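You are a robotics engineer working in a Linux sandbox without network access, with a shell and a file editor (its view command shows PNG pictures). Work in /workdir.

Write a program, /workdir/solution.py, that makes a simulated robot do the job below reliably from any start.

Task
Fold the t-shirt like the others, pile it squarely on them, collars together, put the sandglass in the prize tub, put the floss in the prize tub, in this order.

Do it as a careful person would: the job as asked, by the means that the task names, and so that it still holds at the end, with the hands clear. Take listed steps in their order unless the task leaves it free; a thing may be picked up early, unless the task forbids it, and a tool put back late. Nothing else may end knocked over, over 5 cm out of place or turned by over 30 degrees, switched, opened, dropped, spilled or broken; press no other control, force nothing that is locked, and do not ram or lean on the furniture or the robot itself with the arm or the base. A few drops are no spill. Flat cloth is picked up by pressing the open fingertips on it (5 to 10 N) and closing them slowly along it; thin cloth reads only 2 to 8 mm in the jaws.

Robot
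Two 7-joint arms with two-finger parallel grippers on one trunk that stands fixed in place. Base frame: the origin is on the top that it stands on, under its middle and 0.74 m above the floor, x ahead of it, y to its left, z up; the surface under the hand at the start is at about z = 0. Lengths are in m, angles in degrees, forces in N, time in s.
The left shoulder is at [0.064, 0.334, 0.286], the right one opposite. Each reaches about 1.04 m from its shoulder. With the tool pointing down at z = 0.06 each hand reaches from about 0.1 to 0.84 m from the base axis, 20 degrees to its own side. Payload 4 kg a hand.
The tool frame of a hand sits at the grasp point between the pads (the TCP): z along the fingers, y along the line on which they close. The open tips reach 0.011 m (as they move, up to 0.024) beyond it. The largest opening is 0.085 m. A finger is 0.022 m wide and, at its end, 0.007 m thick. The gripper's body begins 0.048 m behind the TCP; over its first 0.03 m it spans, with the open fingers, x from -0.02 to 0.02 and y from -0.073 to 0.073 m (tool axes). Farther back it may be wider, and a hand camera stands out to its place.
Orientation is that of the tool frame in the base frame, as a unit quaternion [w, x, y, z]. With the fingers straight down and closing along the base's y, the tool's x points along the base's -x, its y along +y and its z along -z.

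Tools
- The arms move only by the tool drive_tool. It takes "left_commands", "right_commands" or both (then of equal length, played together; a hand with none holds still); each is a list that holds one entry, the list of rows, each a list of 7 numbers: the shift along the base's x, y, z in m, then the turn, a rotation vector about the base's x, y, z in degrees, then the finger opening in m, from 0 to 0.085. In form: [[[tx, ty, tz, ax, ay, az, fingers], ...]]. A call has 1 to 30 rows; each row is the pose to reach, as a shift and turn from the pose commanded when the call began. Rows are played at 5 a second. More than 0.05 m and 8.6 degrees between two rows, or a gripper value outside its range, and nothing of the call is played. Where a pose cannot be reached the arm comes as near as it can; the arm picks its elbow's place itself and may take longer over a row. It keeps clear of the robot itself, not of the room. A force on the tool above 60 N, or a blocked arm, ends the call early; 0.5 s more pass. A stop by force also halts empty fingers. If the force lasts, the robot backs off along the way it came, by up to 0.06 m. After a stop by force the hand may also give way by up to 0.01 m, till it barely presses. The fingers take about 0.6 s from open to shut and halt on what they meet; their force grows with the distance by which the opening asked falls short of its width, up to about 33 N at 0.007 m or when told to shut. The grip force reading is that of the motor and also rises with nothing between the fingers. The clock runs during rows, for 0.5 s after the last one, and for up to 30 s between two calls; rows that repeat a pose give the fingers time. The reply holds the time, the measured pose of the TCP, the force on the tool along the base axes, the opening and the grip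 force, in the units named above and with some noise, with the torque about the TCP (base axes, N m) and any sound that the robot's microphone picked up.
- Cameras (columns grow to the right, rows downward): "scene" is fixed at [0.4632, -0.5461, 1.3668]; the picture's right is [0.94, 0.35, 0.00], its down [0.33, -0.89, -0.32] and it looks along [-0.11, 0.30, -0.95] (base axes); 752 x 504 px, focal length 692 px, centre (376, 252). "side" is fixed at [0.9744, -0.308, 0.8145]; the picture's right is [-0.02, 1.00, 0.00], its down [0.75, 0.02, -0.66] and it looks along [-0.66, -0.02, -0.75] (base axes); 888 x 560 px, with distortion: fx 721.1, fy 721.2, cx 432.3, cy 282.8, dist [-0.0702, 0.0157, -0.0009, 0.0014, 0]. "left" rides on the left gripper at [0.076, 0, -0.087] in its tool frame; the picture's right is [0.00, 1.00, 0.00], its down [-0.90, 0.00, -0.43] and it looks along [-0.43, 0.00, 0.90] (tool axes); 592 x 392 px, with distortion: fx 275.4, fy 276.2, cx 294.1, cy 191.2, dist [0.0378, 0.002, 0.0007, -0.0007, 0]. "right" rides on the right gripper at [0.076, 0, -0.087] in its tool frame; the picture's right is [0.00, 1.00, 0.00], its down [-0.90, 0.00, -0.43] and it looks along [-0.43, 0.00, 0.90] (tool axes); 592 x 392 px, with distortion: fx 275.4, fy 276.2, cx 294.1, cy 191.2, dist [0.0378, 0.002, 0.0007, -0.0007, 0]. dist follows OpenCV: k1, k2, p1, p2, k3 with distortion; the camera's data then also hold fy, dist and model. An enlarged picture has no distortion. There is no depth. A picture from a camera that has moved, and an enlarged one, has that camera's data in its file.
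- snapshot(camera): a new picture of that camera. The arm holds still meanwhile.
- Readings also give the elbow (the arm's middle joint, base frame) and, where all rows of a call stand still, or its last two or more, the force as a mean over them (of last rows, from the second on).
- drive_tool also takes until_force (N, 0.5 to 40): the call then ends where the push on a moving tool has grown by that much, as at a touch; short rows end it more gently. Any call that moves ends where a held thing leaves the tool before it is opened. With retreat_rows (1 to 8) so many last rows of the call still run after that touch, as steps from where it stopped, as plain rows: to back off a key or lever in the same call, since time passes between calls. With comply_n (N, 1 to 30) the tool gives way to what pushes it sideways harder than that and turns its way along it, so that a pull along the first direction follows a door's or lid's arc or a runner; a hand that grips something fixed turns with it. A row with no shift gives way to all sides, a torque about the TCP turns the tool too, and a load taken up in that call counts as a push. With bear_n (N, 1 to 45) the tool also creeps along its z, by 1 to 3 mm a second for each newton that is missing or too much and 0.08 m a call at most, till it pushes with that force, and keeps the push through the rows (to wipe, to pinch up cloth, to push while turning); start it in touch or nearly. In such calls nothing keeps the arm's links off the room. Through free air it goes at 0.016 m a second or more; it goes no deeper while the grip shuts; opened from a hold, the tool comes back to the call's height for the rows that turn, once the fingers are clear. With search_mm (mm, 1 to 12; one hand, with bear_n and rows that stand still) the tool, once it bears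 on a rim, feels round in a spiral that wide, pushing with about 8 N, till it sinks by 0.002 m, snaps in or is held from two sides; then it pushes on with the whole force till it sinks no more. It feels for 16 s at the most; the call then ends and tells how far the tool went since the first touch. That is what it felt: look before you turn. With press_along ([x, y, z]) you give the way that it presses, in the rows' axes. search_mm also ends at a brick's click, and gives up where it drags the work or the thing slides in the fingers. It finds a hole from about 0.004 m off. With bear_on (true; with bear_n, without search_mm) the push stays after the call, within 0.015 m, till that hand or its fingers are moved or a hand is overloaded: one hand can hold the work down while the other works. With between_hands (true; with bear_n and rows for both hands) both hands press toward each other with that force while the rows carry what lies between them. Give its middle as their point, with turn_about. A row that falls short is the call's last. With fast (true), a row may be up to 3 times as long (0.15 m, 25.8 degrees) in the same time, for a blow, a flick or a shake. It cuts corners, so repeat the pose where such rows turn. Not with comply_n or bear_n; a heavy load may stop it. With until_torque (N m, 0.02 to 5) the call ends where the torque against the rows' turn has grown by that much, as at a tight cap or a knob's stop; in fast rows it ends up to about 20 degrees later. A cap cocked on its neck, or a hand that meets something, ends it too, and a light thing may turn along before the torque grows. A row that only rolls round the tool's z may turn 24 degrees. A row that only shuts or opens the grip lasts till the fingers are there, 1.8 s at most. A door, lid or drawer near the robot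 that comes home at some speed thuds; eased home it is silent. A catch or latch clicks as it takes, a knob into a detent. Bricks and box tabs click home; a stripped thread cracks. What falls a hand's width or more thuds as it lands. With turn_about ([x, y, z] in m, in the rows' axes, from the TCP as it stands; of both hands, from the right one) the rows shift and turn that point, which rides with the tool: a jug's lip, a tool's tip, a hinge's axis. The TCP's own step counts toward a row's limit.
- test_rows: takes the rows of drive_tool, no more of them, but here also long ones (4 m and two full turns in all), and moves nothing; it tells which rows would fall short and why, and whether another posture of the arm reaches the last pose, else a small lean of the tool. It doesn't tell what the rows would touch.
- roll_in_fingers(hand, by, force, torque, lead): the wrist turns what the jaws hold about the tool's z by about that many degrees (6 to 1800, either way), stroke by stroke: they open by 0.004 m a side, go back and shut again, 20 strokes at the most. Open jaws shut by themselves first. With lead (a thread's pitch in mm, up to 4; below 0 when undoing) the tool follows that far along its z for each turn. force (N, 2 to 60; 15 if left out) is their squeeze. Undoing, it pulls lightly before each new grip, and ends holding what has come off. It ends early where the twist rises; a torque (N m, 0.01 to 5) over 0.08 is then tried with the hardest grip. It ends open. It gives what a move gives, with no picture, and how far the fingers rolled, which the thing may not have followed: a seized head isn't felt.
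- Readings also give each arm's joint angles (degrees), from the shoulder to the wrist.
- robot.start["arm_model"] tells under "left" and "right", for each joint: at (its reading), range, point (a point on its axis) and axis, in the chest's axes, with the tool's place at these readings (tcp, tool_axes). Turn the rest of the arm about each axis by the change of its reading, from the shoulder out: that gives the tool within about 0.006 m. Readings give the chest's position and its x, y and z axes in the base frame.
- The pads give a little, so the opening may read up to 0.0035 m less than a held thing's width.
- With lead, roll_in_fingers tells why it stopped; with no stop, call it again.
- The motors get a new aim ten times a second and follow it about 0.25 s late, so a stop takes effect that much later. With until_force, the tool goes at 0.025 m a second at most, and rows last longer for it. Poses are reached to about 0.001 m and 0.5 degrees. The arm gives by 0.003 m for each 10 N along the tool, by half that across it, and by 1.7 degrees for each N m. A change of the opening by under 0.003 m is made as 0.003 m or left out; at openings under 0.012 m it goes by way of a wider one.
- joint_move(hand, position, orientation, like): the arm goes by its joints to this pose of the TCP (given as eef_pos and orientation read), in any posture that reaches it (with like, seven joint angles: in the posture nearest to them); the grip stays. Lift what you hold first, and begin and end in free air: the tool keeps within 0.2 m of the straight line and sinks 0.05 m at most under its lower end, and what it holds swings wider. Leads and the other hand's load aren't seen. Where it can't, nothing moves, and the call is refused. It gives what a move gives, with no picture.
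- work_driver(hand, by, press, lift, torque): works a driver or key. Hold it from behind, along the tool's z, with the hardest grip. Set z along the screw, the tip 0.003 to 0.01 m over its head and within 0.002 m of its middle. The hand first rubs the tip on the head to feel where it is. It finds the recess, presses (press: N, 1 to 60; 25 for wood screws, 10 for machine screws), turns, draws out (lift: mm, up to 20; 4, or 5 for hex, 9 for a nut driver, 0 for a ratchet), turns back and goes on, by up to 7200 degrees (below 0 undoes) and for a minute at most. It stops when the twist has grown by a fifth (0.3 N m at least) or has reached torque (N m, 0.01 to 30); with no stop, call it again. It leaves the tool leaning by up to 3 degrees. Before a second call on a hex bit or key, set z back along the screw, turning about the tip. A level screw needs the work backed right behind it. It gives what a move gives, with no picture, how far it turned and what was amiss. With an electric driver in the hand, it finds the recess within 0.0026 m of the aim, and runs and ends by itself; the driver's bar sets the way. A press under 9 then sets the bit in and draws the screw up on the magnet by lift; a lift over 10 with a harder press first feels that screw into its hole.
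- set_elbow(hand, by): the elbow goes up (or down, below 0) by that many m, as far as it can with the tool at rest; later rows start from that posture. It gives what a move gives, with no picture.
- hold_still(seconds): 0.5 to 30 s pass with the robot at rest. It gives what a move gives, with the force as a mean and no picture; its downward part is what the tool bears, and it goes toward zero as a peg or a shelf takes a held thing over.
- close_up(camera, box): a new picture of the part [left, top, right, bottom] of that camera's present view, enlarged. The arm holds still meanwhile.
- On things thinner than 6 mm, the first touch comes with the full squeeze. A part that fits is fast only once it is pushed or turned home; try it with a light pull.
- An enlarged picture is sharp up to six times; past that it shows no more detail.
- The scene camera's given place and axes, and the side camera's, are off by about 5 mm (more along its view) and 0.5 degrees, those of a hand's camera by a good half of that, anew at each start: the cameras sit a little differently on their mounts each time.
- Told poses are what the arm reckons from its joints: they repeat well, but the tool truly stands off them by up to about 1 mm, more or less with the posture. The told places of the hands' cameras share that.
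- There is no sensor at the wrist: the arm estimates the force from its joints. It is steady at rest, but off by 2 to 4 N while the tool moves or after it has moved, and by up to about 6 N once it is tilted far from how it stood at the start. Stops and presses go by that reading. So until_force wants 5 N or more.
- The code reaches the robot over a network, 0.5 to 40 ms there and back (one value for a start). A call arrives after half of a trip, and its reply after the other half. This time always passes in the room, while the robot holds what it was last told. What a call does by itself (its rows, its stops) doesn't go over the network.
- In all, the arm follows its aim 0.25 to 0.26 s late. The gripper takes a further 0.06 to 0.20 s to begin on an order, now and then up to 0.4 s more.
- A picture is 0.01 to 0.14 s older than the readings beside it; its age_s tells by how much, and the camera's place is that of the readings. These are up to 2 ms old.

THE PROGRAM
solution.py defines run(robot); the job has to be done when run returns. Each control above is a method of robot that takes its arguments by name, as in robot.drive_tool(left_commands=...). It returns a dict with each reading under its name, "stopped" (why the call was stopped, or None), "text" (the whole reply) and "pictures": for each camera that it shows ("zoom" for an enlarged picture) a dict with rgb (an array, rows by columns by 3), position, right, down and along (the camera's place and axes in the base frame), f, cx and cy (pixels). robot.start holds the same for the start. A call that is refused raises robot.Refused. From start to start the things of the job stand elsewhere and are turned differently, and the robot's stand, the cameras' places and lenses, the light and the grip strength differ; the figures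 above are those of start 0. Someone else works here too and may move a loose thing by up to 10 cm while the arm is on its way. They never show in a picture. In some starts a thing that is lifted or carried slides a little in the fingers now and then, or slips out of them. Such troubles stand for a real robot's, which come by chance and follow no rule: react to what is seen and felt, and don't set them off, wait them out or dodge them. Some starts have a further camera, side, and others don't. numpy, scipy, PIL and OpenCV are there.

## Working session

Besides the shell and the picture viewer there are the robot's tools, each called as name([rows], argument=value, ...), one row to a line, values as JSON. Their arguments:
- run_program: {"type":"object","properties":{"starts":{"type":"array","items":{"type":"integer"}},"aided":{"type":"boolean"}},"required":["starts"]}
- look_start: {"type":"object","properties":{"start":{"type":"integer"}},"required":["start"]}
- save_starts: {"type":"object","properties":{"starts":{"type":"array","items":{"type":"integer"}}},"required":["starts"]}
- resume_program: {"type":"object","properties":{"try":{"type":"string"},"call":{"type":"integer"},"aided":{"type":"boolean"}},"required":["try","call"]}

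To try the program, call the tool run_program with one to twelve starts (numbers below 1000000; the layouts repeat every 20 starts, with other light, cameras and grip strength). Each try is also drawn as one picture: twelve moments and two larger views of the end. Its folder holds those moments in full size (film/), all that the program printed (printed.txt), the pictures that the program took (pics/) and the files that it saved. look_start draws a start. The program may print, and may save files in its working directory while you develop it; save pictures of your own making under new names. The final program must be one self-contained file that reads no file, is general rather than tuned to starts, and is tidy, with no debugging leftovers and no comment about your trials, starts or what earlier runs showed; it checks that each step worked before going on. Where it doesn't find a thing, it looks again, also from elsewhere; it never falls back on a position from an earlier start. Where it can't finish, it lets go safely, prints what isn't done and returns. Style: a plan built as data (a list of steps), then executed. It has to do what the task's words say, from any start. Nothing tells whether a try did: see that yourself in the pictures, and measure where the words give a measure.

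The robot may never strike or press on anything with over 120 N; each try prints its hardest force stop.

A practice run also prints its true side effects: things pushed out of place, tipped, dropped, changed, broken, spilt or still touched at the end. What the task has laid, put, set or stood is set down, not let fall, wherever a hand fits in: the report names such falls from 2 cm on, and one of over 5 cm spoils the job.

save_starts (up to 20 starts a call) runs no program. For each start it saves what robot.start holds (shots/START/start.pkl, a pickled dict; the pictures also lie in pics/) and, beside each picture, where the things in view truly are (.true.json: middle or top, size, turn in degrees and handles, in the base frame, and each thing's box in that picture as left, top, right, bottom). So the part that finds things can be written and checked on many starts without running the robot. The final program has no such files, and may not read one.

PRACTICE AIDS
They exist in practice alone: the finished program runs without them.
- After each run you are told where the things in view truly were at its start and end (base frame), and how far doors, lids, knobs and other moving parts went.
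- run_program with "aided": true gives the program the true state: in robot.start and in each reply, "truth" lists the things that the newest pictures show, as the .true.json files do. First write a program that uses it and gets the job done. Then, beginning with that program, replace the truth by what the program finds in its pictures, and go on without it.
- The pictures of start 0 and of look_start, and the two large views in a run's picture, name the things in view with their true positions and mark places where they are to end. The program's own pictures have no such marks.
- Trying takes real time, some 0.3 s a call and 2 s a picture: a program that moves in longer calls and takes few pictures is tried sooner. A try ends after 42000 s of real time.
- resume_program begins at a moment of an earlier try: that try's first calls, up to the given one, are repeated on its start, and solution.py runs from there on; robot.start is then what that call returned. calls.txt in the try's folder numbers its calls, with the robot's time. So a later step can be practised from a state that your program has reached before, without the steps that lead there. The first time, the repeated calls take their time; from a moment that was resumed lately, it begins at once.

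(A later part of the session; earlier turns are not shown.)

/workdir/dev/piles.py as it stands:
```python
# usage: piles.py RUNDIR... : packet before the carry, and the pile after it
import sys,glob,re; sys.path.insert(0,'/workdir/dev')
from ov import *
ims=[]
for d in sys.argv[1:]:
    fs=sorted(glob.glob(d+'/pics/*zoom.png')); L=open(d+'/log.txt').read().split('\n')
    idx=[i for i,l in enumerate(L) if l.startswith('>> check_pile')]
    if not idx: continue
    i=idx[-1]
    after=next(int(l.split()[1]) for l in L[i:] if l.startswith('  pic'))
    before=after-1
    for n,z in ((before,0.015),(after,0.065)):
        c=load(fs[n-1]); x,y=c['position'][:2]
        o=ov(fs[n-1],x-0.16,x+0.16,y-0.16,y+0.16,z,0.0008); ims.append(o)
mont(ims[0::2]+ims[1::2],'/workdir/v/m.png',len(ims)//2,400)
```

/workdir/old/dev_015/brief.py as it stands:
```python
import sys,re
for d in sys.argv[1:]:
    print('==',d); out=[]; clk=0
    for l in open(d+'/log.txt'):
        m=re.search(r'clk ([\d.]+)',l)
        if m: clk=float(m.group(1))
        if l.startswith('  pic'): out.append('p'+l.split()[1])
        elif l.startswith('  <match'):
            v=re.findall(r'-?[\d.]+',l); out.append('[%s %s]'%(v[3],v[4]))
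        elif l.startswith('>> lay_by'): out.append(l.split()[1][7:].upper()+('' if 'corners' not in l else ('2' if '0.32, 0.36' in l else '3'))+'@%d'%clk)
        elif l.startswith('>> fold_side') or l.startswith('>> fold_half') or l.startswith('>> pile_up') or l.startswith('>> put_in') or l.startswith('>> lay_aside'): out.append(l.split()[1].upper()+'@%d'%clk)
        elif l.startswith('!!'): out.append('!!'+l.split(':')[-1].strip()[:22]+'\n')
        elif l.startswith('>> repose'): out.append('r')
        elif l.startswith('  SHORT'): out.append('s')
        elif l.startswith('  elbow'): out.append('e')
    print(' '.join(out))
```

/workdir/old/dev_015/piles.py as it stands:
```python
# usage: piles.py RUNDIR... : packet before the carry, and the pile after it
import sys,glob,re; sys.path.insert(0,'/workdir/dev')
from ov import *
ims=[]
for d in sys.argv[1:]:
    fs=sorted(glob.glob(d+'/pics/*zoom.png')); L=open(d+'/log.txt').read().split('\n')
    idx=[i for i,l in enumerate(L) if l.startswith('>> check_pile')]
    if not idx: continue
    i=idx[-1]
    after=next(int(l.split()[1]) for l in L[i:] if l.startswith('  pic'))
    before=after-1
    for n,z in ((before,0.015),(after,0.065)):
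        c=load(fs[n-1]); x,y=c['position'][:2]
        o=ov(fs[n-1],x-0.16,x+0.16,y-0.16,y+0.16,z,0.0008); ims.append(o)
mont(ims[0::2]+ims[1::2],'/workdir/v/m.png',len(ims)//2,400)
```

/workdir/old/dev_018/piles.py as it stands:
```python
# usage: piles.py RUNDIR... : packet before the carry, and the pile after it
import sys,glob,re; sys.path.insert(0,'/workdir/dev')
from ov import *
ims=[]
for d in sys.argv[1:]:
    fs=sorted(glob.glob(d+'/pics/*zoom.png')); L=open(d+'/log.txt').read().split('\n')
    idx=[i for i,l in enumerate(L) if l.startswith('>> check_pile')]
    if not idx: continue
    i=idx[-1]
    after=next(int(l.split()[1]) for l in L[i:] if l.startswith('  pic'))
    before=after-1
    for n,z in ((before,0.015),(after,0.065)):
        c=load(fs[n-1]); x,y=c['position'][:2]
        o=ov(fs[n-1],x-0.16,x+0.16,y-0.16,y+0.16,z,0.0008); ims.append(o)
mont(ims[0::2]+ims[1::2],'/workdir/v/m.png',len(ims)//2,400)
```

run_program(starts=[100,101,102,103,104,105,106,107,110,113,117,119])

```text
start 100: the program ran to its end; ended at 394 s after 261 calls; force stops 0; side effects: none; picture: runs/019_start100/film.png
truly, at the start (base frame, m): orange t-shirt middle [0.423, -0.061, 0.032], its own corners (two of the hem, then the upper outer ends) [[0.344, -0.065, 0.001], [0.416, -0.057, 0.001], [0.472, -0.159, 0.001], [0.368, 0.016, 0.001]], the middle of its top edge [0.507, -0.083, 0.005], 20% lying open; sandglass middle [0.536, -0.327, 0.041], turned -43.0 degrees; prize tub top [0.384, -0.394, 0.006], turned 111.0 degrees; floss middle [0.582, -0.369, 0.027], turned -43.0 degrees; prize tub middle [0.384, -0.394, 0.019], turned 111.0 degrees
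truly, at the end (base frame, m): orange t-shirt middle [0.458, 0.377, 0.066], its own corners (two of the hem, then the upper outer ends) [[0.378, 0.306, 0.07], [0.368, 0.346, 0.069], [0.43, 0.421, 0.061], [0.423, 0.38, 0.073]], the middle of its top edge [0.368, 0.329, 0.069], 26% lying open; sandglass middle [0.536, -0.327, 0.041], turned -43.0 degrees; prize tub top [0.384, -0.394, 0.006], turned 111.0 degrees; floss middle [0.582, -0.369, 0.027], turned -43.0 degrees; folded orange t-shirt middle [0.443, 0.372, 0.041], turned 121.0 degrees; folded orange t-shirt middle [0.447, 0.373, 0.02], turned 119.0 degrees; white pile board middle [0.451, 0.372, 0.005], turned 120.0 degrees; prize tub middle [0.384, -0.394, 0.019], turned 111.0 degrees; white gift tray middle [0.561, -0.35, 0.006], turned -43.0 degrees

start 101: the program ran to its end; ended at 204 s after 124 calls; force stops 0; side effects: none; picture: runs/019_start101/film.png
truly, at the start (base frame, m): orange t-shirt middle [0.467, 0.021, 0.032], its own corners (two of the hem, then the upper outer ends) [[0.546, 0.025, 0.001], [0.474, 0.017, 0.001], [0.418, 0.119, 0.001], [0.522, -0.056, 0.001]], the middle of its top edge [0.383, 0.043, 0.005], 21% lying open; sandglass middle [0.606, -0.323, 0.041], turned -90.0 degrees; prize tub top [0.454, -0.288, 0.006], turned 106.0 degrees; floss middle [0.605, -0.385, 0.027], turned -90.0 degrees; prize tub middle [0.454, -0.288, 0.019], turned 106.0 degrees; white gift tray middle [0.605, -0.357, 0.006], turned -90.0 degrees
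truly, at the end (base frame, m): orange t-shirt middle [0.556, 0.473, 0.067], its own corners (two of the hem, then the upper outer ends) [[0.476, 0.462, 0.059], [0.468, 0.504, 0.059], [0.602, 0.524, 0.065], [0.578, 0.47, 0.072]], the middle of its top edge [0.439, 0.469, 0.053], 26% lying open; sandglass middle [0.606, -0.323, 0.041], turned -90.0 degrees; prize tub top [0.454, -0.288, 0.006], turned 106.0 degrees; floss middle [0.605, -0.385, 0.027], turned -90.0 degrees; folded orange t-shirt middle [0.527, 0.476, 0.041], turned 92.0 degrees; prize tub middle [0.454, -0.288, 0.019], turned 106.0 degrees; folded orange t-shirt middle [0.529, 0.472, 0.02], turned 89.0 degrees; white pile board middle [0.536, 0.472, 0.005], turned 90.0 degrees; white gift tray middle [0.605, -0.357, 0.006], turned -90.0 degrees
truly, parts that move: locker six door turns from 0 (shut) to 88 (open) degrees: 0 at the start, 0 to 0 on the way, 0 at the end; lab mailer left inner wall turns from 90 (shut) to 0 (open) degrees: 0 at the start, 0 to 0 on the way, 0 at the end
ignored: something sticks out of the folded shirt

start 102: the program ran to its end; ended at 206 s after 124 calls; force stops 0; side effects: none; picture: runs/019_start102/film.png
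truly, at the start (base frame, m): orange t-shirt middle [0.467, -0.079, 0.032], its own corners (two of the hem, then the upper outer ends) [[0.546, -0.075, 0.001], [0.474, -0.083, 0.001], [0.418, 0.019, 0.001], [0.522, -0.156, 0.001]], the middle of its top edge [0.383, -0.057, 0.005], 21% lying open; sandglass middle [0.577, -0.342, 0.041], turned 43.0 degrees; prize tub top [0.447, -0.36, 0.006], turned 78.0 degrees; floss middle [0.622, -0.3, 0.027], turned 43.0 degrees; prize tub middle [0.447, -0.36, 0.019], turned 78.0 degrees; white gift tray middle [0.602, -0.319, 0.006], turned 43.0 degrees
truly, at the end (base frame, m): orange t-shirt middle [0.537, 0.346, 0.064], its own corners (two of the hem, then the upper outer ends) [[0.448, 0.303, 0.069], [0.422, 0.346, 0.064], [0.529, 0.323, 0.059], [0.584, 0.308, 0.068]], the middle of its top edge [0.463, 0.32, 0.082], 28% lying open; sandglass middle [0.577, -0.342, 0.041], turned 43.0 degrees; prize tub top [0.447, -0.36, 0.006], turned 78.0 degrees; floss middle [0.622, -0.3, 0.027], turned 43.0 degrees; folded orange t-shirt middle [0.518, 0.34, 0.041], turned 103.0 degrees; prize tub middle [0.447, -0.36, 0.019], turned 78.0 degrees; folded orange t-shirt middle [0.519, 0.331, 0.02], turned 100.0 degrees; white pile board middle [0.527, 0.338, 0.005], turned 101.0 degrees; white gift tray middle [0.602, -0.319, 0.006], turned 43.0 degrees
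ignored: the folded shirt does not lie square

start 103: the program ran to its end; ended at 287 s after 169 calls; force stops 0; side effects: none; picture: runs/019_start103/film.png
truly, at the start (base frame, m): orange t-shirt middle [0.42, -0.107, 0.035], its own corners (two of the hem, then the upper outer ends) [[0.427, -0.063, 0.001], [0.447, -0.113, 0.002], [0.429, -0.223, 0.001], [0.362, -0.067, 0.001]], the middle of its top edge [0.419, -0.137, 0.056], 19% lying open; sandglass middle [0.579, -0.453, 0.041], turned -84.0 degrees; prize tub top [0.45, -0.384, 0.006], turned -93.0 degrees; floss middle [0.585, -0.515, 0.027], turned -84.0 degrees; prize tub middle [0.45, -0.384, 0.019], turned -93.0 degrees; white gift tray middle [0.582, -0.487, 0.006], turned -84.0 degrees
truly, at the end (base frame, m): orange t-shirt middle [0.461, 0.333, 0.066], its own corners (two of the hem, then the upper outer ends) [[0.393, 0.251, 0.059], [0.367, 0.309, 0.056], [0.477, 0.268, 0.061], [0.447, 0.352, 0.065]], the middle of its top edge [0.353, 0.302, 0.063], 25% lying open; sandglass middle [0.579, -0.453, 0.041], turned -84.0 degrees; prize tub top [0.45, -0.384, 0.006], turned -93.0 degrees; floss middle [0.585, -0.515, 0.027], turned -84.0 degrees; folded orange t-shirt middle [0.446, 0.321, 0.041], turned 121.0 degrees; folded orange t-shirt middle [0.45, 0.323, 0.02], turned 118.0 degrees; prize tub middle [0.45, -0.384, 0.019], turned -93.0 degrees; white pile board middle [0.453, 0.321, 0.005], turned 120.0 degrees; white gift tray middle [0.582, -0.487, 0.006], turned -84.0 degrees; locker six door middle [0.194, 0.678, 0.367], turned to 0.0 degrees (shut 0.0, open 88.0)
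truly, parts that move: locker six door turns from 0 (shut) to 88 (open) degrees: 0 at the start, 0 to 0 on the way, 0 at the end; lab mailer left inner wall turns from 90 (shut) to 0 (open) degrees: 0 at the start, 0 to 0 on the way, 0 at the end
lay it on the pile: the front of the folded shirt is not smooth and straight
Not done: lay it on the pile

start 104: the program ran to its end; ended at 207 s after 130 calls; force stops 0; side effects: none; picture: runs/019_start104/film.png
truly, at the start (base frame, m): orange t-shirt middle [0.423, -0.111, 0.032], its own corners (two of the hem, then the upper outer ends) [[0.344, -0.115, 0.001], [0.416, -0.107, 0.001], [0.472, -0.209, 0.001], [0.368, -0.034, 0.001]], the middle of its top edge [0.507, -0.133, 0.005], 20% lying open; sandglass middle [0.582, -0.39, 0.041], turned -132.0 degrees; prize tub top [0.38, -0.437, 0.006], turned 104.0 degrees; floss middle [0.541, -0.436, 0.027], turned -132.0 degrees; prize tub middle [0.38, -0.437, 0.019], turned 104.0 degrees; white gift tray middle [0.559, -0.415, 0.006], turned -132.0 degrees
truly, at the end (base frame, m): orange t-shirt middle [0.464, 0.339, 0.071], its own corners (two of the hem, then the upper outer ends) [[0.359, 0.297, 0.066], [0.36, 0.372, 0.083], [0.456, 0.296, 0.072], [0.451, 0.361, 0.078]], the middle of its top edge [0.416, 0.386, 0.078], 25% lying open; sandglass middle [0.582, -0.39, 0.041], turned -132.0 degrees; prize tub top [0.38, -0.437, 0.006], turned 104.0 degrees; floss middle [0.541, -0.436, 0.027], turned -132.0 degrees; folded orange t-shirt middle [0.431, 0.327, 0.041], turned 81.0 degrees; folded orange t-shirt middle [0.433, 0.329, 0.02], turned 79.0 degrees; white pile board middle [0.436, 0.323, 0.005], turned 79.0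 degrees; prize tub middle [0.38, -0.437, 0.019], turned 104.0 degrees; white gift tray middle [0.559, -0.415, 0.006], turned -132.0 degrees; locker six door middle [0.194, 0.678, 0.367], turned to 0.0 degrees (shut 0.0, open 88.0)
truly, parts that move: locker six door turns from 0 (shut) to 88 (open) degrees: 0 at the start, 0 to 0 on the way, 0 at the end
lay it on the pile: the front of the folded shirt is not smooth and straight
Not done: lay it on the pile

start 105: the program ran to its end; ended at 204 s after 125 calls; force stops 0; side effects: none; picture: runs/019_start105/film.png
truly, at the start (base frame, m): orange t-shirt middle [0.37, -0.033, 0.035], its own corners (two of the hem, then the upper outer ends) [[0.363, -0.077, 0.001], [0.343, -0.027, 0.002], [0.361, 0.083, 0.001], [0.428, -0.073, 0.001]], the middle of its top edge [0.371, -0.003, 0.056], 18% lying open; sandglass middle [0.515, -0.373, 0.041], turned 57.0 degrees; prize tub top [0.368, -0.311, 0.006], turned 89.0 degrees; floss middle [0.548, -0.321, 0.027], turned 57.0 degrees; prize tub middle [0.368, -0.311, 0.019], turned 89.0 degrees; white gift tray middle [0.533, -0.345, 0.006], turned 57.0 degrees
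truly, at the end (base frame, m): orange t-shirt middle [0.515, 0.428, 0.069], its own corners (two of the hem, then the upper outer ends) [[0.389, 0.383, 0.068], [0.399, 0.423, 0.06], [0.489, 0.416, 0.068], [0.524, 0.431, 0.08]], the middle of its top edge [0.442, 0.474, 0.068], 28% lying open; sandglass middle [0.515, -0.373, 0.041], turned 57.0 degrees; prize tub top [0.368, -0.311, 0.006], turned 89.0 degrees; floss middle [0.548, -0.321, 0.027], turned 57.0 degrees; folded orange t-shirt middle [0.474, 0.42, 0.041], turned 89.0 degrees; folded orange t-shirt middle [0.476, 0.419, 0.02], turned 86.0 degrees; white pile board middle [0.481, 0.416, 0.005], turned 87.0 degrees; white gift tray middle [0.533, -0.345, 0.006], turned 57.0 degrees; prize tub middle [0.368, -0.311, 0.019], turned 89.0 degrees
lay it on the pile: the front of the folded shirt is not smooth and straight
Not done: lay it on the pile

start 106: the program ran to its end; ended at 225 s after 137 calls; force stops 0; side effects: none; picture: runs/019_start106/film.png
truly, at the start (base frame, m): orange t-shirt middle [0.467, -0.029, 0.032], its own corners (two of the hem, then the upper outer ends) [[0.546, -0.025, 0.001], [0.474, -0.033, 0.001], [0.418, 0.069, 0.001], [0.522, -0.106, 0.001]], the middle of its top edge [0.383, -0.007, 0.005], 21% lying open; sandglass middle [0.62, -0.336, 0.041], turned -88.0 degrees; prize tub top [0.421, -0.337, 0.006], turned 87.0 degrees; floss middle [0.622, -0.398, 0.027], turned -88.0 degrees; prize tub middle [0.421, -0.337, 0.019], turned 87.0 degrees; white gift tray middle [0.621, -0.37, 0.006], turned -88.0 degrees
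truly, at the end (base frame, m): orange t-shirt middle [0.511, 0.365, 0.065], its own corners (two of the hem, then the upper outer ends) [[0.407, 0.371, 0.065], [0.442, 0.442, 0.065], [0.517, 0.36, 0.067], [0.523, 0.334, 0.064]], the middle of its top edge [0.41, 0.397, 0.076], 28% lying open; sandglass middle [0.62, -0.336, 0.041], turned -88.0 degrees; prize tub top [0.421, -0.337, 0.006], turned 87.0 degrees; floss middle [0.622, -0.398, 0.027], turned -88.0 degrees; folded orange t-shirt middle [0.494, 0.373, 0.041], turned 65.0 degrees; folded orange t-shirt middle [0.496, 0.364, 0.02], turned 63.0 degrees; prize tub middle [0.421, -0.337, 0.019], turned 87.0 degrees; white pile board middle [0.499, 0.366, 0.005], turned 64.0 degrees; white gift tray middle [0.621, -0.37, 0.006], turned -88.0 degrees
truly, parts that move: locker six door turns from 0 (shut) to 88 (open) degrees: 0 at the start, 0 to 0 on the way, 0 at the end

start 107: the program ran to its end; ended at 201 s after 132 calls; force stops 0; side effects: none; picture: runs/019_start107/film.png
truly, at the start (base frame, m): orange t-shirt middle [0.42, -0.033, 0.035], its own corners (two of the hem, then the upper outer ends) [[0.413, -0.077, 0.001], [0.393, -0.027, 0.002], [0.411, 0.083, 0.001], [0.478, -0.073, 0.001]], the middle of its top edge [0.421, -0.003, 0.056], 18% lying open; sandglass middle [0.539, -0.237, 0.041], turned -90.0 degrees; prize tub top [0.397, -0.289, 0.006], turned 73.0 degrees; floss middle [0.538, -0.299, 0.027], turned -90.0 degrees; prize tub middle [0.397, -0.289, 0.019], turned 73.0 degrees; white gift tray middle [0.539, -0.271, 0.006], turned -90.0 degrees
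truly, at the end (base frame, m): orange t-shirt middle [0.623, 0.38, 0.001], its own corners (two of the hem, then the upper outer ends) [[0.426, 0.39, 0.066], [0.449, 0.45, 0.062], [0.712, 0.478, -0.094], [0.703, 0.381, -0.065]], the middle of its top edge [0.674, 0.316, -0.15], 40% lying open; sandglass middle [0.539, -0.237, 0.041], turned -90.0 degrees; prize tub top [0.397, -0.289, 0.006], turned 73.0 degrees; floss middle [0.538, -0.299, 0.027], turned -90.0 degrees; folded orange t-shirt middle [0.506, 0.4, 0.041], turned 81.0 degrees; folded orange t-shirt middle [0.508, 0.401, 0.02], turned 78.0 degrees; white pile board middle [0.511, 0.396, 0.005], turned 79.0 degrees; prize tub middle [0.397, -0.289, 0.019], turned 73.0 degrees; white gift tray middle [0.539, -0.271, 0.006], turned -90.0 degrees
ignored: the folded shirt does not lie square
lay it on the pile: the front of the folded shirt is not smooth and straight
Not done: lay it on the pile

start 110: the program ran to its end; ended at 246 s after 147 calls; force stops 0; side effects: none; picture: runs/019_start110/film.png
truly, at the start (base frame, m): orange t-shirt middle [0.47, -0.033, 0.035], its own corners (two of the hem, then the upper outer ends) [[0.463, -0.077, 0.001], [0.443, -0.027, 0.002], [0.461, 0.083, 0.001], [0.528, -0.073, 0.001]], the middle of its top edge [0.471, -0.003, 0.056], 18% lying open; sandglass middle [0.63, -0.298, 0.041], turned 146.0 degrees; prize tub top [0.425, -0.341, 0.006], turned 104.0 degrees; floss middle [0.579, -0.263, 0.027], turned 146.0 degrees; prize tub middle [0.425, -0.341, 0.019], turned 104.0 degrees; white gift tray middle [0.602, -0.279, 0.006], turned 146.0 degrees
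truly, at the end (base frame, m): orange t-shirt middle [0.495, 0.365, 0.064], its own corners (two of the hem, then the upper outer ends) [[0.385, 0.374, 0.062], [0.409, 0.432, 0.061], [0.503, 0.387, 0.057], [0.485, 0.345, 0.06]], the middle of its top edge [0.425, 0.393, 0.083], 26% lying open; sandglass middle [0.63, -0.298, 0.041], turned 146.0 degrees; prize tub top [0.425, -0.341, 0.006], turned 104.0 degrees; floss middle [0.579, -0.263, 0.027], turned 146.0 degrees; folded orange t-shirt middle [0.477, 0.373, 0.041], turned 66.0 degrees; folded orange t-shirt middle [0.479, 0.364, 0.02], turned 64.0 degrees; prize tub middle [0.425, -0.341, 0.019], turned 104.0 degrees; white pile board middle [0.484, 0.365, 0.005], turned 65.0 degrees; white gift tray middle [0.602, -0.279, 0.006], turned 146.0 degrees

start 113: the program ran to its end; ended at 235 s after 136 calls; force stops 0; side effects: none; picture: runs/019_start113/film.png
truly, at the start (base frame, m): orange t-shirt middle [0.37, -0.033, 0.035], its own corners (two of the hem, then the upper outer ends) [[0.363, -0.077, 0.001], [0.343, -0.027, 0.002], [0.361, 0.083, 0.001], [0.428, -0.073, 0.001]], the middle of its top edge [0.371, -0.003, 0.056], 18% lying open; sandglass middle [0.56, -0.409, 0.041], turned 151.0 degrees; prize tub top [0.354, -0.339, 0.006], turned 80.0 degrees; floss middle [0.506, -0.379, 0.027], turned 151.0 degrees; prize tub middle [0.354, -0.339, 0.019], turned 80.0 degrees; white gift tray middle [0.531, -0.392, 0.006], turned 151.0 degrees
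truly, at the end (base frame, m): orange t-shirt middle [0.423, 0.412, 0.065], its own corners (two of the hem, then the upper outer ends) [[0.357, 0.345, 0.06], [0.319, 0.384, 0.057], [0.387, 0.381, 0.076], [0.438, 0.416, 0.064]], the middle of its top edge [0.324, 0.356, 0.06], 27% lying open; sandglass middle [0.56, -0.409, 0.041], turned 151.0 degrees; prize tub top [0.354, -0.339, 0.006], turned 80.0 degrees; floss middle [0.506, -0.379, 0.027], turned 151.0 degrees; folded orange t-shirt middle [0.411, 0.406, 0.041], turned 122.0 degrees; folded orange t-shirt middle [0.415, 0.408, 0.02], turned 119.0 degrees; white pile board middle [0.42, 0.408, 0.005], turned 120.0 degrees; white gift tray middle [0.531, -0.392, 0.006], turned 151.0 degrees; prize tub middle [0.354, -0.339, 0.019], turned 80.0 degrees
truly, parts that move: locker six door turns from 0 (shut) to 88 (open) degrees: 0 at the start, 0 to 0 on the way, 0 at the end

start 117: the program ran to its end; ended at 214 s after 129 calls; force stops 0; side effects: none; picture: runs/019_start117/film.png
truly, at the start (base frame, m): orange t-shirt middle [0.47, 0.067, 0.035], its own corners (two of the hem, then the upper outer ends) [[0.463, 0.023, 0.001], [0.443, 0.073, 0.002], [0.461, 0.183, 0.001], [0.528, 0.027, 0.001]], the middle of its top edge [0.471, 0.097, 0.056], 18% lying open; sandglass middle [0.609, -0.221, 0.041], turned 104.0 degrees; prize tub top [0.435, -0.248, 0.006], turned 74.0 degrees; floss middle [0.594, -0.161, 0.027], turned 104.0 degrees; prize tub middle [0.435, -0.248, 0.019], turned 74.0 degrees; white gift tray middle [0.601, -0.188, 0.006], turned 104.0 degrees
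truly, at the end (base frame, m): orange t-shirt middle [0.52, 0.549, 0.071], its own corners (two of the hem, then the upper outer ends) [[0.415, 0.462, 0.065], [0.421, 0.509, 0.067], [0.534, 0.496, 0.076], [0.633, 0.556, 0.053]], the middle of its top edge [0.443, 0.559, 0.082], 26% lying open; sandglass middle [0.609, -0.221, 0.041], turned 104.0 degrees; prize tub top [0.435, -0.248, 0.006], turned 74.0 degrees; floss middle [0.594, -0.161, 0.027], turned 104.0 degrees; folded orange t-shirt middle [0.494, 0.514, 0.041], turned 107.0 degrees; prize tub middle [0.435, -0.248, 0.019], turned 74.0 degrees; folded orange t-shirt middle [0.496, 0.506, 0.02], turned 104.0 degrees; white pile board middle [0.498, 0.512, 0.005], turned 105.0 degrees; white gift tray middle [0.601, -0.188, 0.006], turned 104.0 degrees
ignored: the folded shirt does not lie square
lay it on the pile: the front of the folded shirt is not smooth and straight
Not done: lay it on the pile

start 119: the program ran to its end; ended at 182 s after 114 calls; force stops 0; side effects: none; picture: runs/019_start119/film.png
truly, at the start (base frame, m): orange t-shirt middle [0.47, 0.017, 0.035], its own corners (two of the hem, then the upper outer ends) [[0.463, -0.027, 0.001], [0.443, 0.023, 0.002], [0.461, 0.133, 0.001], [0.528, -0.023, 0.001]], the middle of its top edge [0.471, 0.047, 0.056], 18% lying open; sandglass middle [0.656, -0.346, 0.041], turned -140.0 degrees; prize tub top [0.456, -0.236, 0.006], turned 88.0 degrees; floss middle [0.609, -0.386, 0.027], turned -140.0 degrees; prize tub middle [0.456, -0.236, 0.019], turned 88.0 degrees; white gift tray middle [0.63, -0.368, 0.006], turned -140.0 degrees
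truly, at the end (base frame, m): orange t-shirt middle [0.614, 0.427, 0.074], its own corners (two of the hem, then the upper outer ends) [[0.489, 0.392, 0.079], [0.494, 0.464, 0.074], [0.653, 0.43, 0.071], [0.684, 0.384, 0.128]], the middle of its top edge [0.541, 0.487, 0.079], 26% lying open; sandglass middle [0.656, -0.346, 0.041], turned -140.0 degrees; prize tub top [0.456, -0.236, 0.006], turned 88.0 degrees; floss middle [0.609, -0.386, 0.027], turned -140.0 degrees; folded orange t-shirt middle [0.578, 0.425, 0.041], turned 89.0 degrees; folded orange t-shirt middle [0.58, 0.424, 0.02], turned 86.0 degrees; prize tub middle [0.456, -0.236, 0.019], turned 88.0 degrees; white pile board middle [0.581, 0.422, 0.005], turned 87.0 degrees; white gift tray middle [0.63, -0.368, 0.006], turned -140.0 degrees
ignored: the folded shirt does not lie square
lay it on the pile: the front of the folded shirt is not smooth and straight
Not done: lay it on the pile
```

```bash
cd /workdir && ls runs/019_start100 && grep -h config runs/019_start*/log.txt | tr '\n' ';'; python3 dev/brief.py runs/019_start*; python3 dev/piles.py runs/019_start10[0-5]
```

```text
calls.txt
film
film.png
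log.txt
pics
printed.txt
solution.py
config 0.9 0.04 0.0 25 0.02 0.1;config 1.0 0.04 0.0 10 0.035 0.015;config 1.1 0.04 0.0 25 0.02 0.1;config 0.9 0.048 0.0 10 0.035 0.015;config 1.0 0.048 0.0 25 0.02 0.1;config 1.1 0.048 0.0 10 0.035 0.015;config 0.9 0.04 0.0 25 0.02 0.1;config 1.0 0.04 0.0 10 0.035 0.015;config 1.1 0.04 0.0 25 0.02 0.1;config 0.9 0.048 0.0 10 0.035 0.015;config 1.0 0.048 0.0 25 0.02 0.1;config 1.1 0.048 0.0 10 0.035 0.015;== runs/019_start100
p1 p2 p3 s p4 [0.260 0.000 h0.206] TIP@13 p5 [0.492 0.000 h0.202 UP] TIP@32 U U U r p6 [0.492 0.001 h0.230] ENDS@64 p7 [0.551 0.003 h0.015] SLEEVES@82 e p8 [0.635 0.000 h0.149] SLEEVES@99 p9 [0.613 0.000 h0.091] TIP@119 U p10 [0.483 0.002 h0.252] ENDS@140 e p11 [0.667 0.000 h0.208 UP] SLEEVES@160 p12 [0.823 0.000 h0.006] HEM@179 e e p13 [1.000 0.000 h0.006 FLAT] HEM@203 U U U U t r r t s e r r t t e r r t t e r r t t e r r t t e r r t SLEEVES@223 t e r r p14 [0.880 0.000 h0.005] HEM@250 e e p15 [1.000 0.000 h0.010 FLAT] HEM@276 p16 FOLD_SIDE@297 p17 [1.0 0.0] e FOLD_SIDE@318 p18 [1.0 0.0] TUCK_IN@331 p19 [1.0 0.0] FOLD_HALF@334 p20 [1.0 0.0] e PILE_UP@352 e e p21 p22 [0.998 0.0] {a -0.108 0.117 b -0.091 0.092 edges -0.089 0.089 tooth 0.0000 0.000 0.000} e t e p23 {a -0.111 0.113 b -0.099 0.092 edges -0.087 0.090 tooth 0.0059 0.044 -0.007} END@394
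== runs/019_start101
p1 p2 p3 e s p4 [0.262 0.000 h0.206] TIP@14 e p5 [0.478 0.000 h0.204] ENDS@35 e p6 [0.624 0.000 h0.223] SLEEVES@55 p7 [0.717 0.015 h0.006] HEM@73 e p8 [1.000 0.000 h0.005 FLAT UP] HEM@95 e p9 FOLD_SIDE@119 p10 [1.0 0.0] FOLD_SIDE@135 p11 [0.997 0.0] TUCK_IN@149 p12 [0.997 0.0] FOLD_HALF@151 p13 [0.997 0.0] e PILE_UP@168 e p14 p15 [0.991 0.001] {a -0.110 0.122 b -0.095 0.093 edges -0.090 0.090 tooth 0.0000 0.000 0.000} e p16 {a -0.113 0.119 b -0.108 0.092 edges -0.093 0.089 tooth 0.0055 0.049 -0.013} !!something sticks out of the fo
 END@203
== runs/019_start102
t p1 p2 p3 s p4 [0.256 0.000 h0.205] TIP@13 p5 [0.546 0.000 h0.134] ENDS@29 p6 [0.605 0.000 h0.231] SLEEVES@52 e p7 [0.756 0.000 h0.005] HEM@72 e e p8 [0.999 0.000 h0.008 FLAT UP] HEM@98 e p9 FOLD_SIDE@120 p10 [0.994 0.0] FOLD_SIDE@134 p11 [0.999 0.0] TUCK_IN@150 p12 [1.0 0.0] FOLD_HALF@153 p13 [1.0 0.0] e PILE_UP@173 p14 p15 [0.992 0.015] {a -0.108 0.120 b -0.114 0.093 edges -0.103 0.091 tooth 0.0000 0.000 0.000} e e p16 {a -0.112 0.113 b -0.119 0.109 edges -0.107 0.104 tooth 0.0055 0.045 0.005} !!the folded shirt does not lie 
 END@205
== runs/019_start103
t p1 p2 p3 e s p4 [0.227 0.000 h0.216] TIP@16 e p5 [0.459 0.001 h0.234] ENDS@35 e p6 [0.507 0.000 h0.254] SLEEVES@55 p7 [0.395 0.001 h0.271] TIP@75 U U p8 [0.424 0.003 h0.258] ENDS@95 e r p9 [0.585 0.001 h0.234] SLEEVES@129 p10 [0.774 0.000 h0.016] HEM@146 p11 p12 [0.989 0.000 h0.010 FLAT UP] HEM@164 p13 FOLD_SIDE@190 p14 [0.998 0.0] e e FOLD_SIDE@210 p15 [1.0 0.0] TUCK_IN@224 p16 [0.994 0.002] FOLD_HALF@227 p17 [0.987 0.001] e PILE_UP@245 e p18 p19 [0.989 0.0] {a -0.108 0.120 b -0.091 0.090 edges -0.089 0.089 tooth 0.0000 0.000 0.000} e t e p20 {a -0.110 0.113 b -0.089 0.100 edges -0.086 0.094 tooth 0.0056 0.044 0.025} !!the front of the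 folded shirt 
 !!lay it on the pile
 END@287
== runs/019_start104
p1 p2 p3 e s p4 [0.253 0.000 h0.208] TIP@16 p5 [0.484 0.005 h0.236] ENDS@33 p6 [0.600 0.000 h0.221] SLEEVES@50 p7 [0.742 0.010 h0.015] HEM@69 p8 p9 [0.968 0.000 h0.012 UP] HEM@87 s p10 FOLD_SIDE@110 p11 [1.0 0.0] e FOLD_SIDE@128 p12 [1.0 0.0] TUCK_IN@140 p13 [1.0 0.0] FOLD_HALF@143 p14 [0.999 0.0] r e PILE_UP@166 e p15 p16 [0.995 0.0] {a -0.107 0.120 b -0.094 0.095 edges -0.092 0.092 tooth 0.0000 0.000 0.000} e e e p17 {a -0.110 0.128 b -0.099 0.107 edges -0.095 0.103 tooth 0.0000 0.000 0.000} !!the front of the folded shirt 
 !!lay it on the pile
 END@207
== runs/019_start105
p1 p2 p3 s p4 [0.230 0.000 h0.183] TIP@14 p5 [0.357 0.000 h0.248] TIP@31 p6 [0.412 0.014 h0.244] ENDS@47 e p7 [0.779 0.000 h0.018] HEM@69 e p8 [0.989 0.000 h0.016 FLAT] HEM@89 p9 FOLD_SIDE@113 e p10 [0.996 0.0] FOLD_SIDE@132 p11 [0.976 0.0] TUCK_IN@145 p12 [0.991 0.0] FOLD_HALF@147 p13 [0.988 0.0] e PILE_UP@166 e e p14 p15 [0.986 0.0] {a -0.105 0.112 b -0.092 0.091 edges -0.090 0.090 tooth 0.0000 0.000 0.000} e e p16 {a -0.110 0.135 b -0.095 0.106 edges -0.093 0.098 tooth 0.0000 0.000 0.000} !!the front of the folded shirt 
 !!lay it on the pile
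 END@204
== runs/019_start106
p1 p2 p3 s p4 [0.254 0.000 h0.212] TIP@14 p5 [0.456 0.000 h0.224] ENDS@31 e p6 [0.581 0.000 h0.239] SLEEVES@58 p7 [0.785 0.000 h0.007] HEM@77 e e p8 [0.992 0.000 h0.014 FLAT UP] HEM@100 e e p9 FOLD_SIDE@124 p10 [0.996 0.0] FOLD_SIDE@141 p11 [0.997 0.0] TUCK_IN@155 p12 [1.0 0.007] p13 [0.993 0.0] FOLD_HALF@170 p14 [0.993 0.0] e PILE_UP@187 e e p15 p16 [0.99 0.01] {a -0.108 0.121 b -0.109 0.093 edges -0.101 0.092 tooth 0.0000 0.000 0.000} e e p17 {a -0.111 0.109 b -0.104 0.106 edges -0.099 0.101 tooth 0.0045 0.048 -0.004} END@225
== runs/019_start107
t p1 p2 p3 e s p4 [0.231 0.001 h0.203] TIP@14 p5 [0.410 0.000 h0.228] TIP@33 p6 [0.443 0.004 h0.221] ENDS@51 e p7 [0.791 0.000 h0.015] HEM@70 e e p8 p9 [0.988 0.000 h0.012 FLAT] HEM@90 e e p10 FOLD_SIDE@118 p11 [1.0 0.0] FOLD_SIDE@135 p12 [0.998 0.0] e TUCK_IN@149 p13 [1.0 0.0] FOLD_HALF@151 p14 [1.0 0.0] e PILE_UP@168 e p15 e p16 [0.988 0.0] {a -0.105 0.115 b -0.091 0.091 edges -0.090 0.090 tooth 0.0000 0.000 0.000} e p17 {a -0.108 0.174 b -0.095 0.102 edges -0.086 0.097 tooth 0.0000 0.000 0.000} !!the folded shirt does not lie 
 !!the front of the folded shirt 
 !!lay it on the pile
 END@201
== runs/019_start110
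t p1 p2 p3 s p4 [0.225 0.000 h0.205] TIP@13 p5 [0.431 0.002 h0.233] TIP@31 p6 [0.439 0.012 h0.176] ENDS@50 p7 [0.439 0.000 h0.248] TRAILING@69 e p8 [0.811 0.000 h0.018] HEM@88 p9 [0.820 0.022 h0.018] HEM@107 p10 [0.990 0.000 h0.007 FLAT] HEM@127 e s e p11 FOLD_SIDE@152 p12 [1.0 0.0] e FOLD_SIDE@172 p13 [1.0 0.0] TUCK_IN@184 p14 [1.0 0.0] FOLD_HALF@187 p15 [1.0 0.0] e PILE_UP@205 e e p16 p17 [0.998 0.0] {a -0.108 0.118 b -0.092 0.092 edges -0.090 0.090 tooth 0.0000 0.000 0.000} e e p18 {a -0.111 0.110 b -0.090 0.096 edges -0.089 0.094 tooth 0.0053 0.044 0.002} END@245
== runs/019_start113
e r p1 p2 p3 e s p4 [0.224 0.001 h0.206] TIP@24 p5 [0.470 0.000 h0.196] TIP@41 p6 [0.364 0.000 h0.259] ENDS@61 e p7 [0.735 0.015 h0.026] HEM@83 e e p8 p9 [0.949 0.000 h0.024] HEM@109 s p10 FOLD_SIDE@132 p11 [0.999 0.0] e e FOLD_SIDE@150 p12 [0.999 0.0] TUCK_IN@165 p13 [0.999 0.0] FOLD_HALF@168 p14 [0.997 0.0] e PILE_UP@185 e p15 p16 [0.995 0.0] {a -0.110 0.119 b -0.094 0.094 edges -0.093 0.092 tooth 0.0000 0.000 0.000} e s t e e p17 {a -0.112 0.105 b -0.097 0.098 edges -0.094 0.089 tooth 0.0053 0.036 -0.003} END@235
== runs/019_start117
t p1 p2 p3 e s p4 [0.223 0.000 h0.169] TIP@15 p5 [0.414 0.001 h0.235] ENDS@31 p6 [0.598 0.000 h0.230] SLEEVES@52 e p7 [0.789 0.000 h0.014] HEM@73 e p8 [1.000 0.000 h0.006 FLAT UP] HEM@96 e e p9 FOLD_SIDE@121 p10 p11 [1.0 0.0] e FOLD_SIDE@143 p12 [0.999 0.0] TUCK_IN@158 p13 [0.991 0.002] FOLD_HALF@161 p14 [0.993 0.002] PILE_UP@176 e p15 p16 [0.989 0.001] {a -0.107 0.113 b -0.104 0.093 edges -0.098 0.092 tooth 0.0000 0.000 0.000} e e e p17 {a -0.105 0.152 b -0.087 0.110 edges -0.086 0.104 tooth 0.0000 0.000 0.000} !!the folded shirt does not lie 
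 !!the front of the folded shirt 
 !!lay it on the pile
 END@213
== runs/019_start119
t p1 p2 p3 e s p4 [0.229 0.000 h0.204] TIP@14 p5 [0.465 0.000 h0.219] ENDS@31 p6 [0.536 0.006 h0.165 UP] SLEEVES@49 e r p7 [0.890 0.000 h0.009 UP] HEM@79 e e p8 FOLD_SIDE@103 p9 [1.0 0.0] e FOLD_SIDE@121 p10 [0.999 0.0] TUCK_IN@133 p11 [1.0 0.0] FOLD_HALF@135 p12 [1.0 0.0] PILE_UP@153 p13 p14 [0.995 0.0] {a -0.104 0.111 b -0.092 0.092 edges -0.090 0.091 tooth 0.0000 0.000 0.000} p15 {a -0.108 0.137 b -0.095 0.098 edges -0.093 0.088 tooth 0.0000 0.000 0.000} !!the folded shirt does not lie 
 !!the front of the folded shirt 
 !!lay it on the pile
 END@182
```

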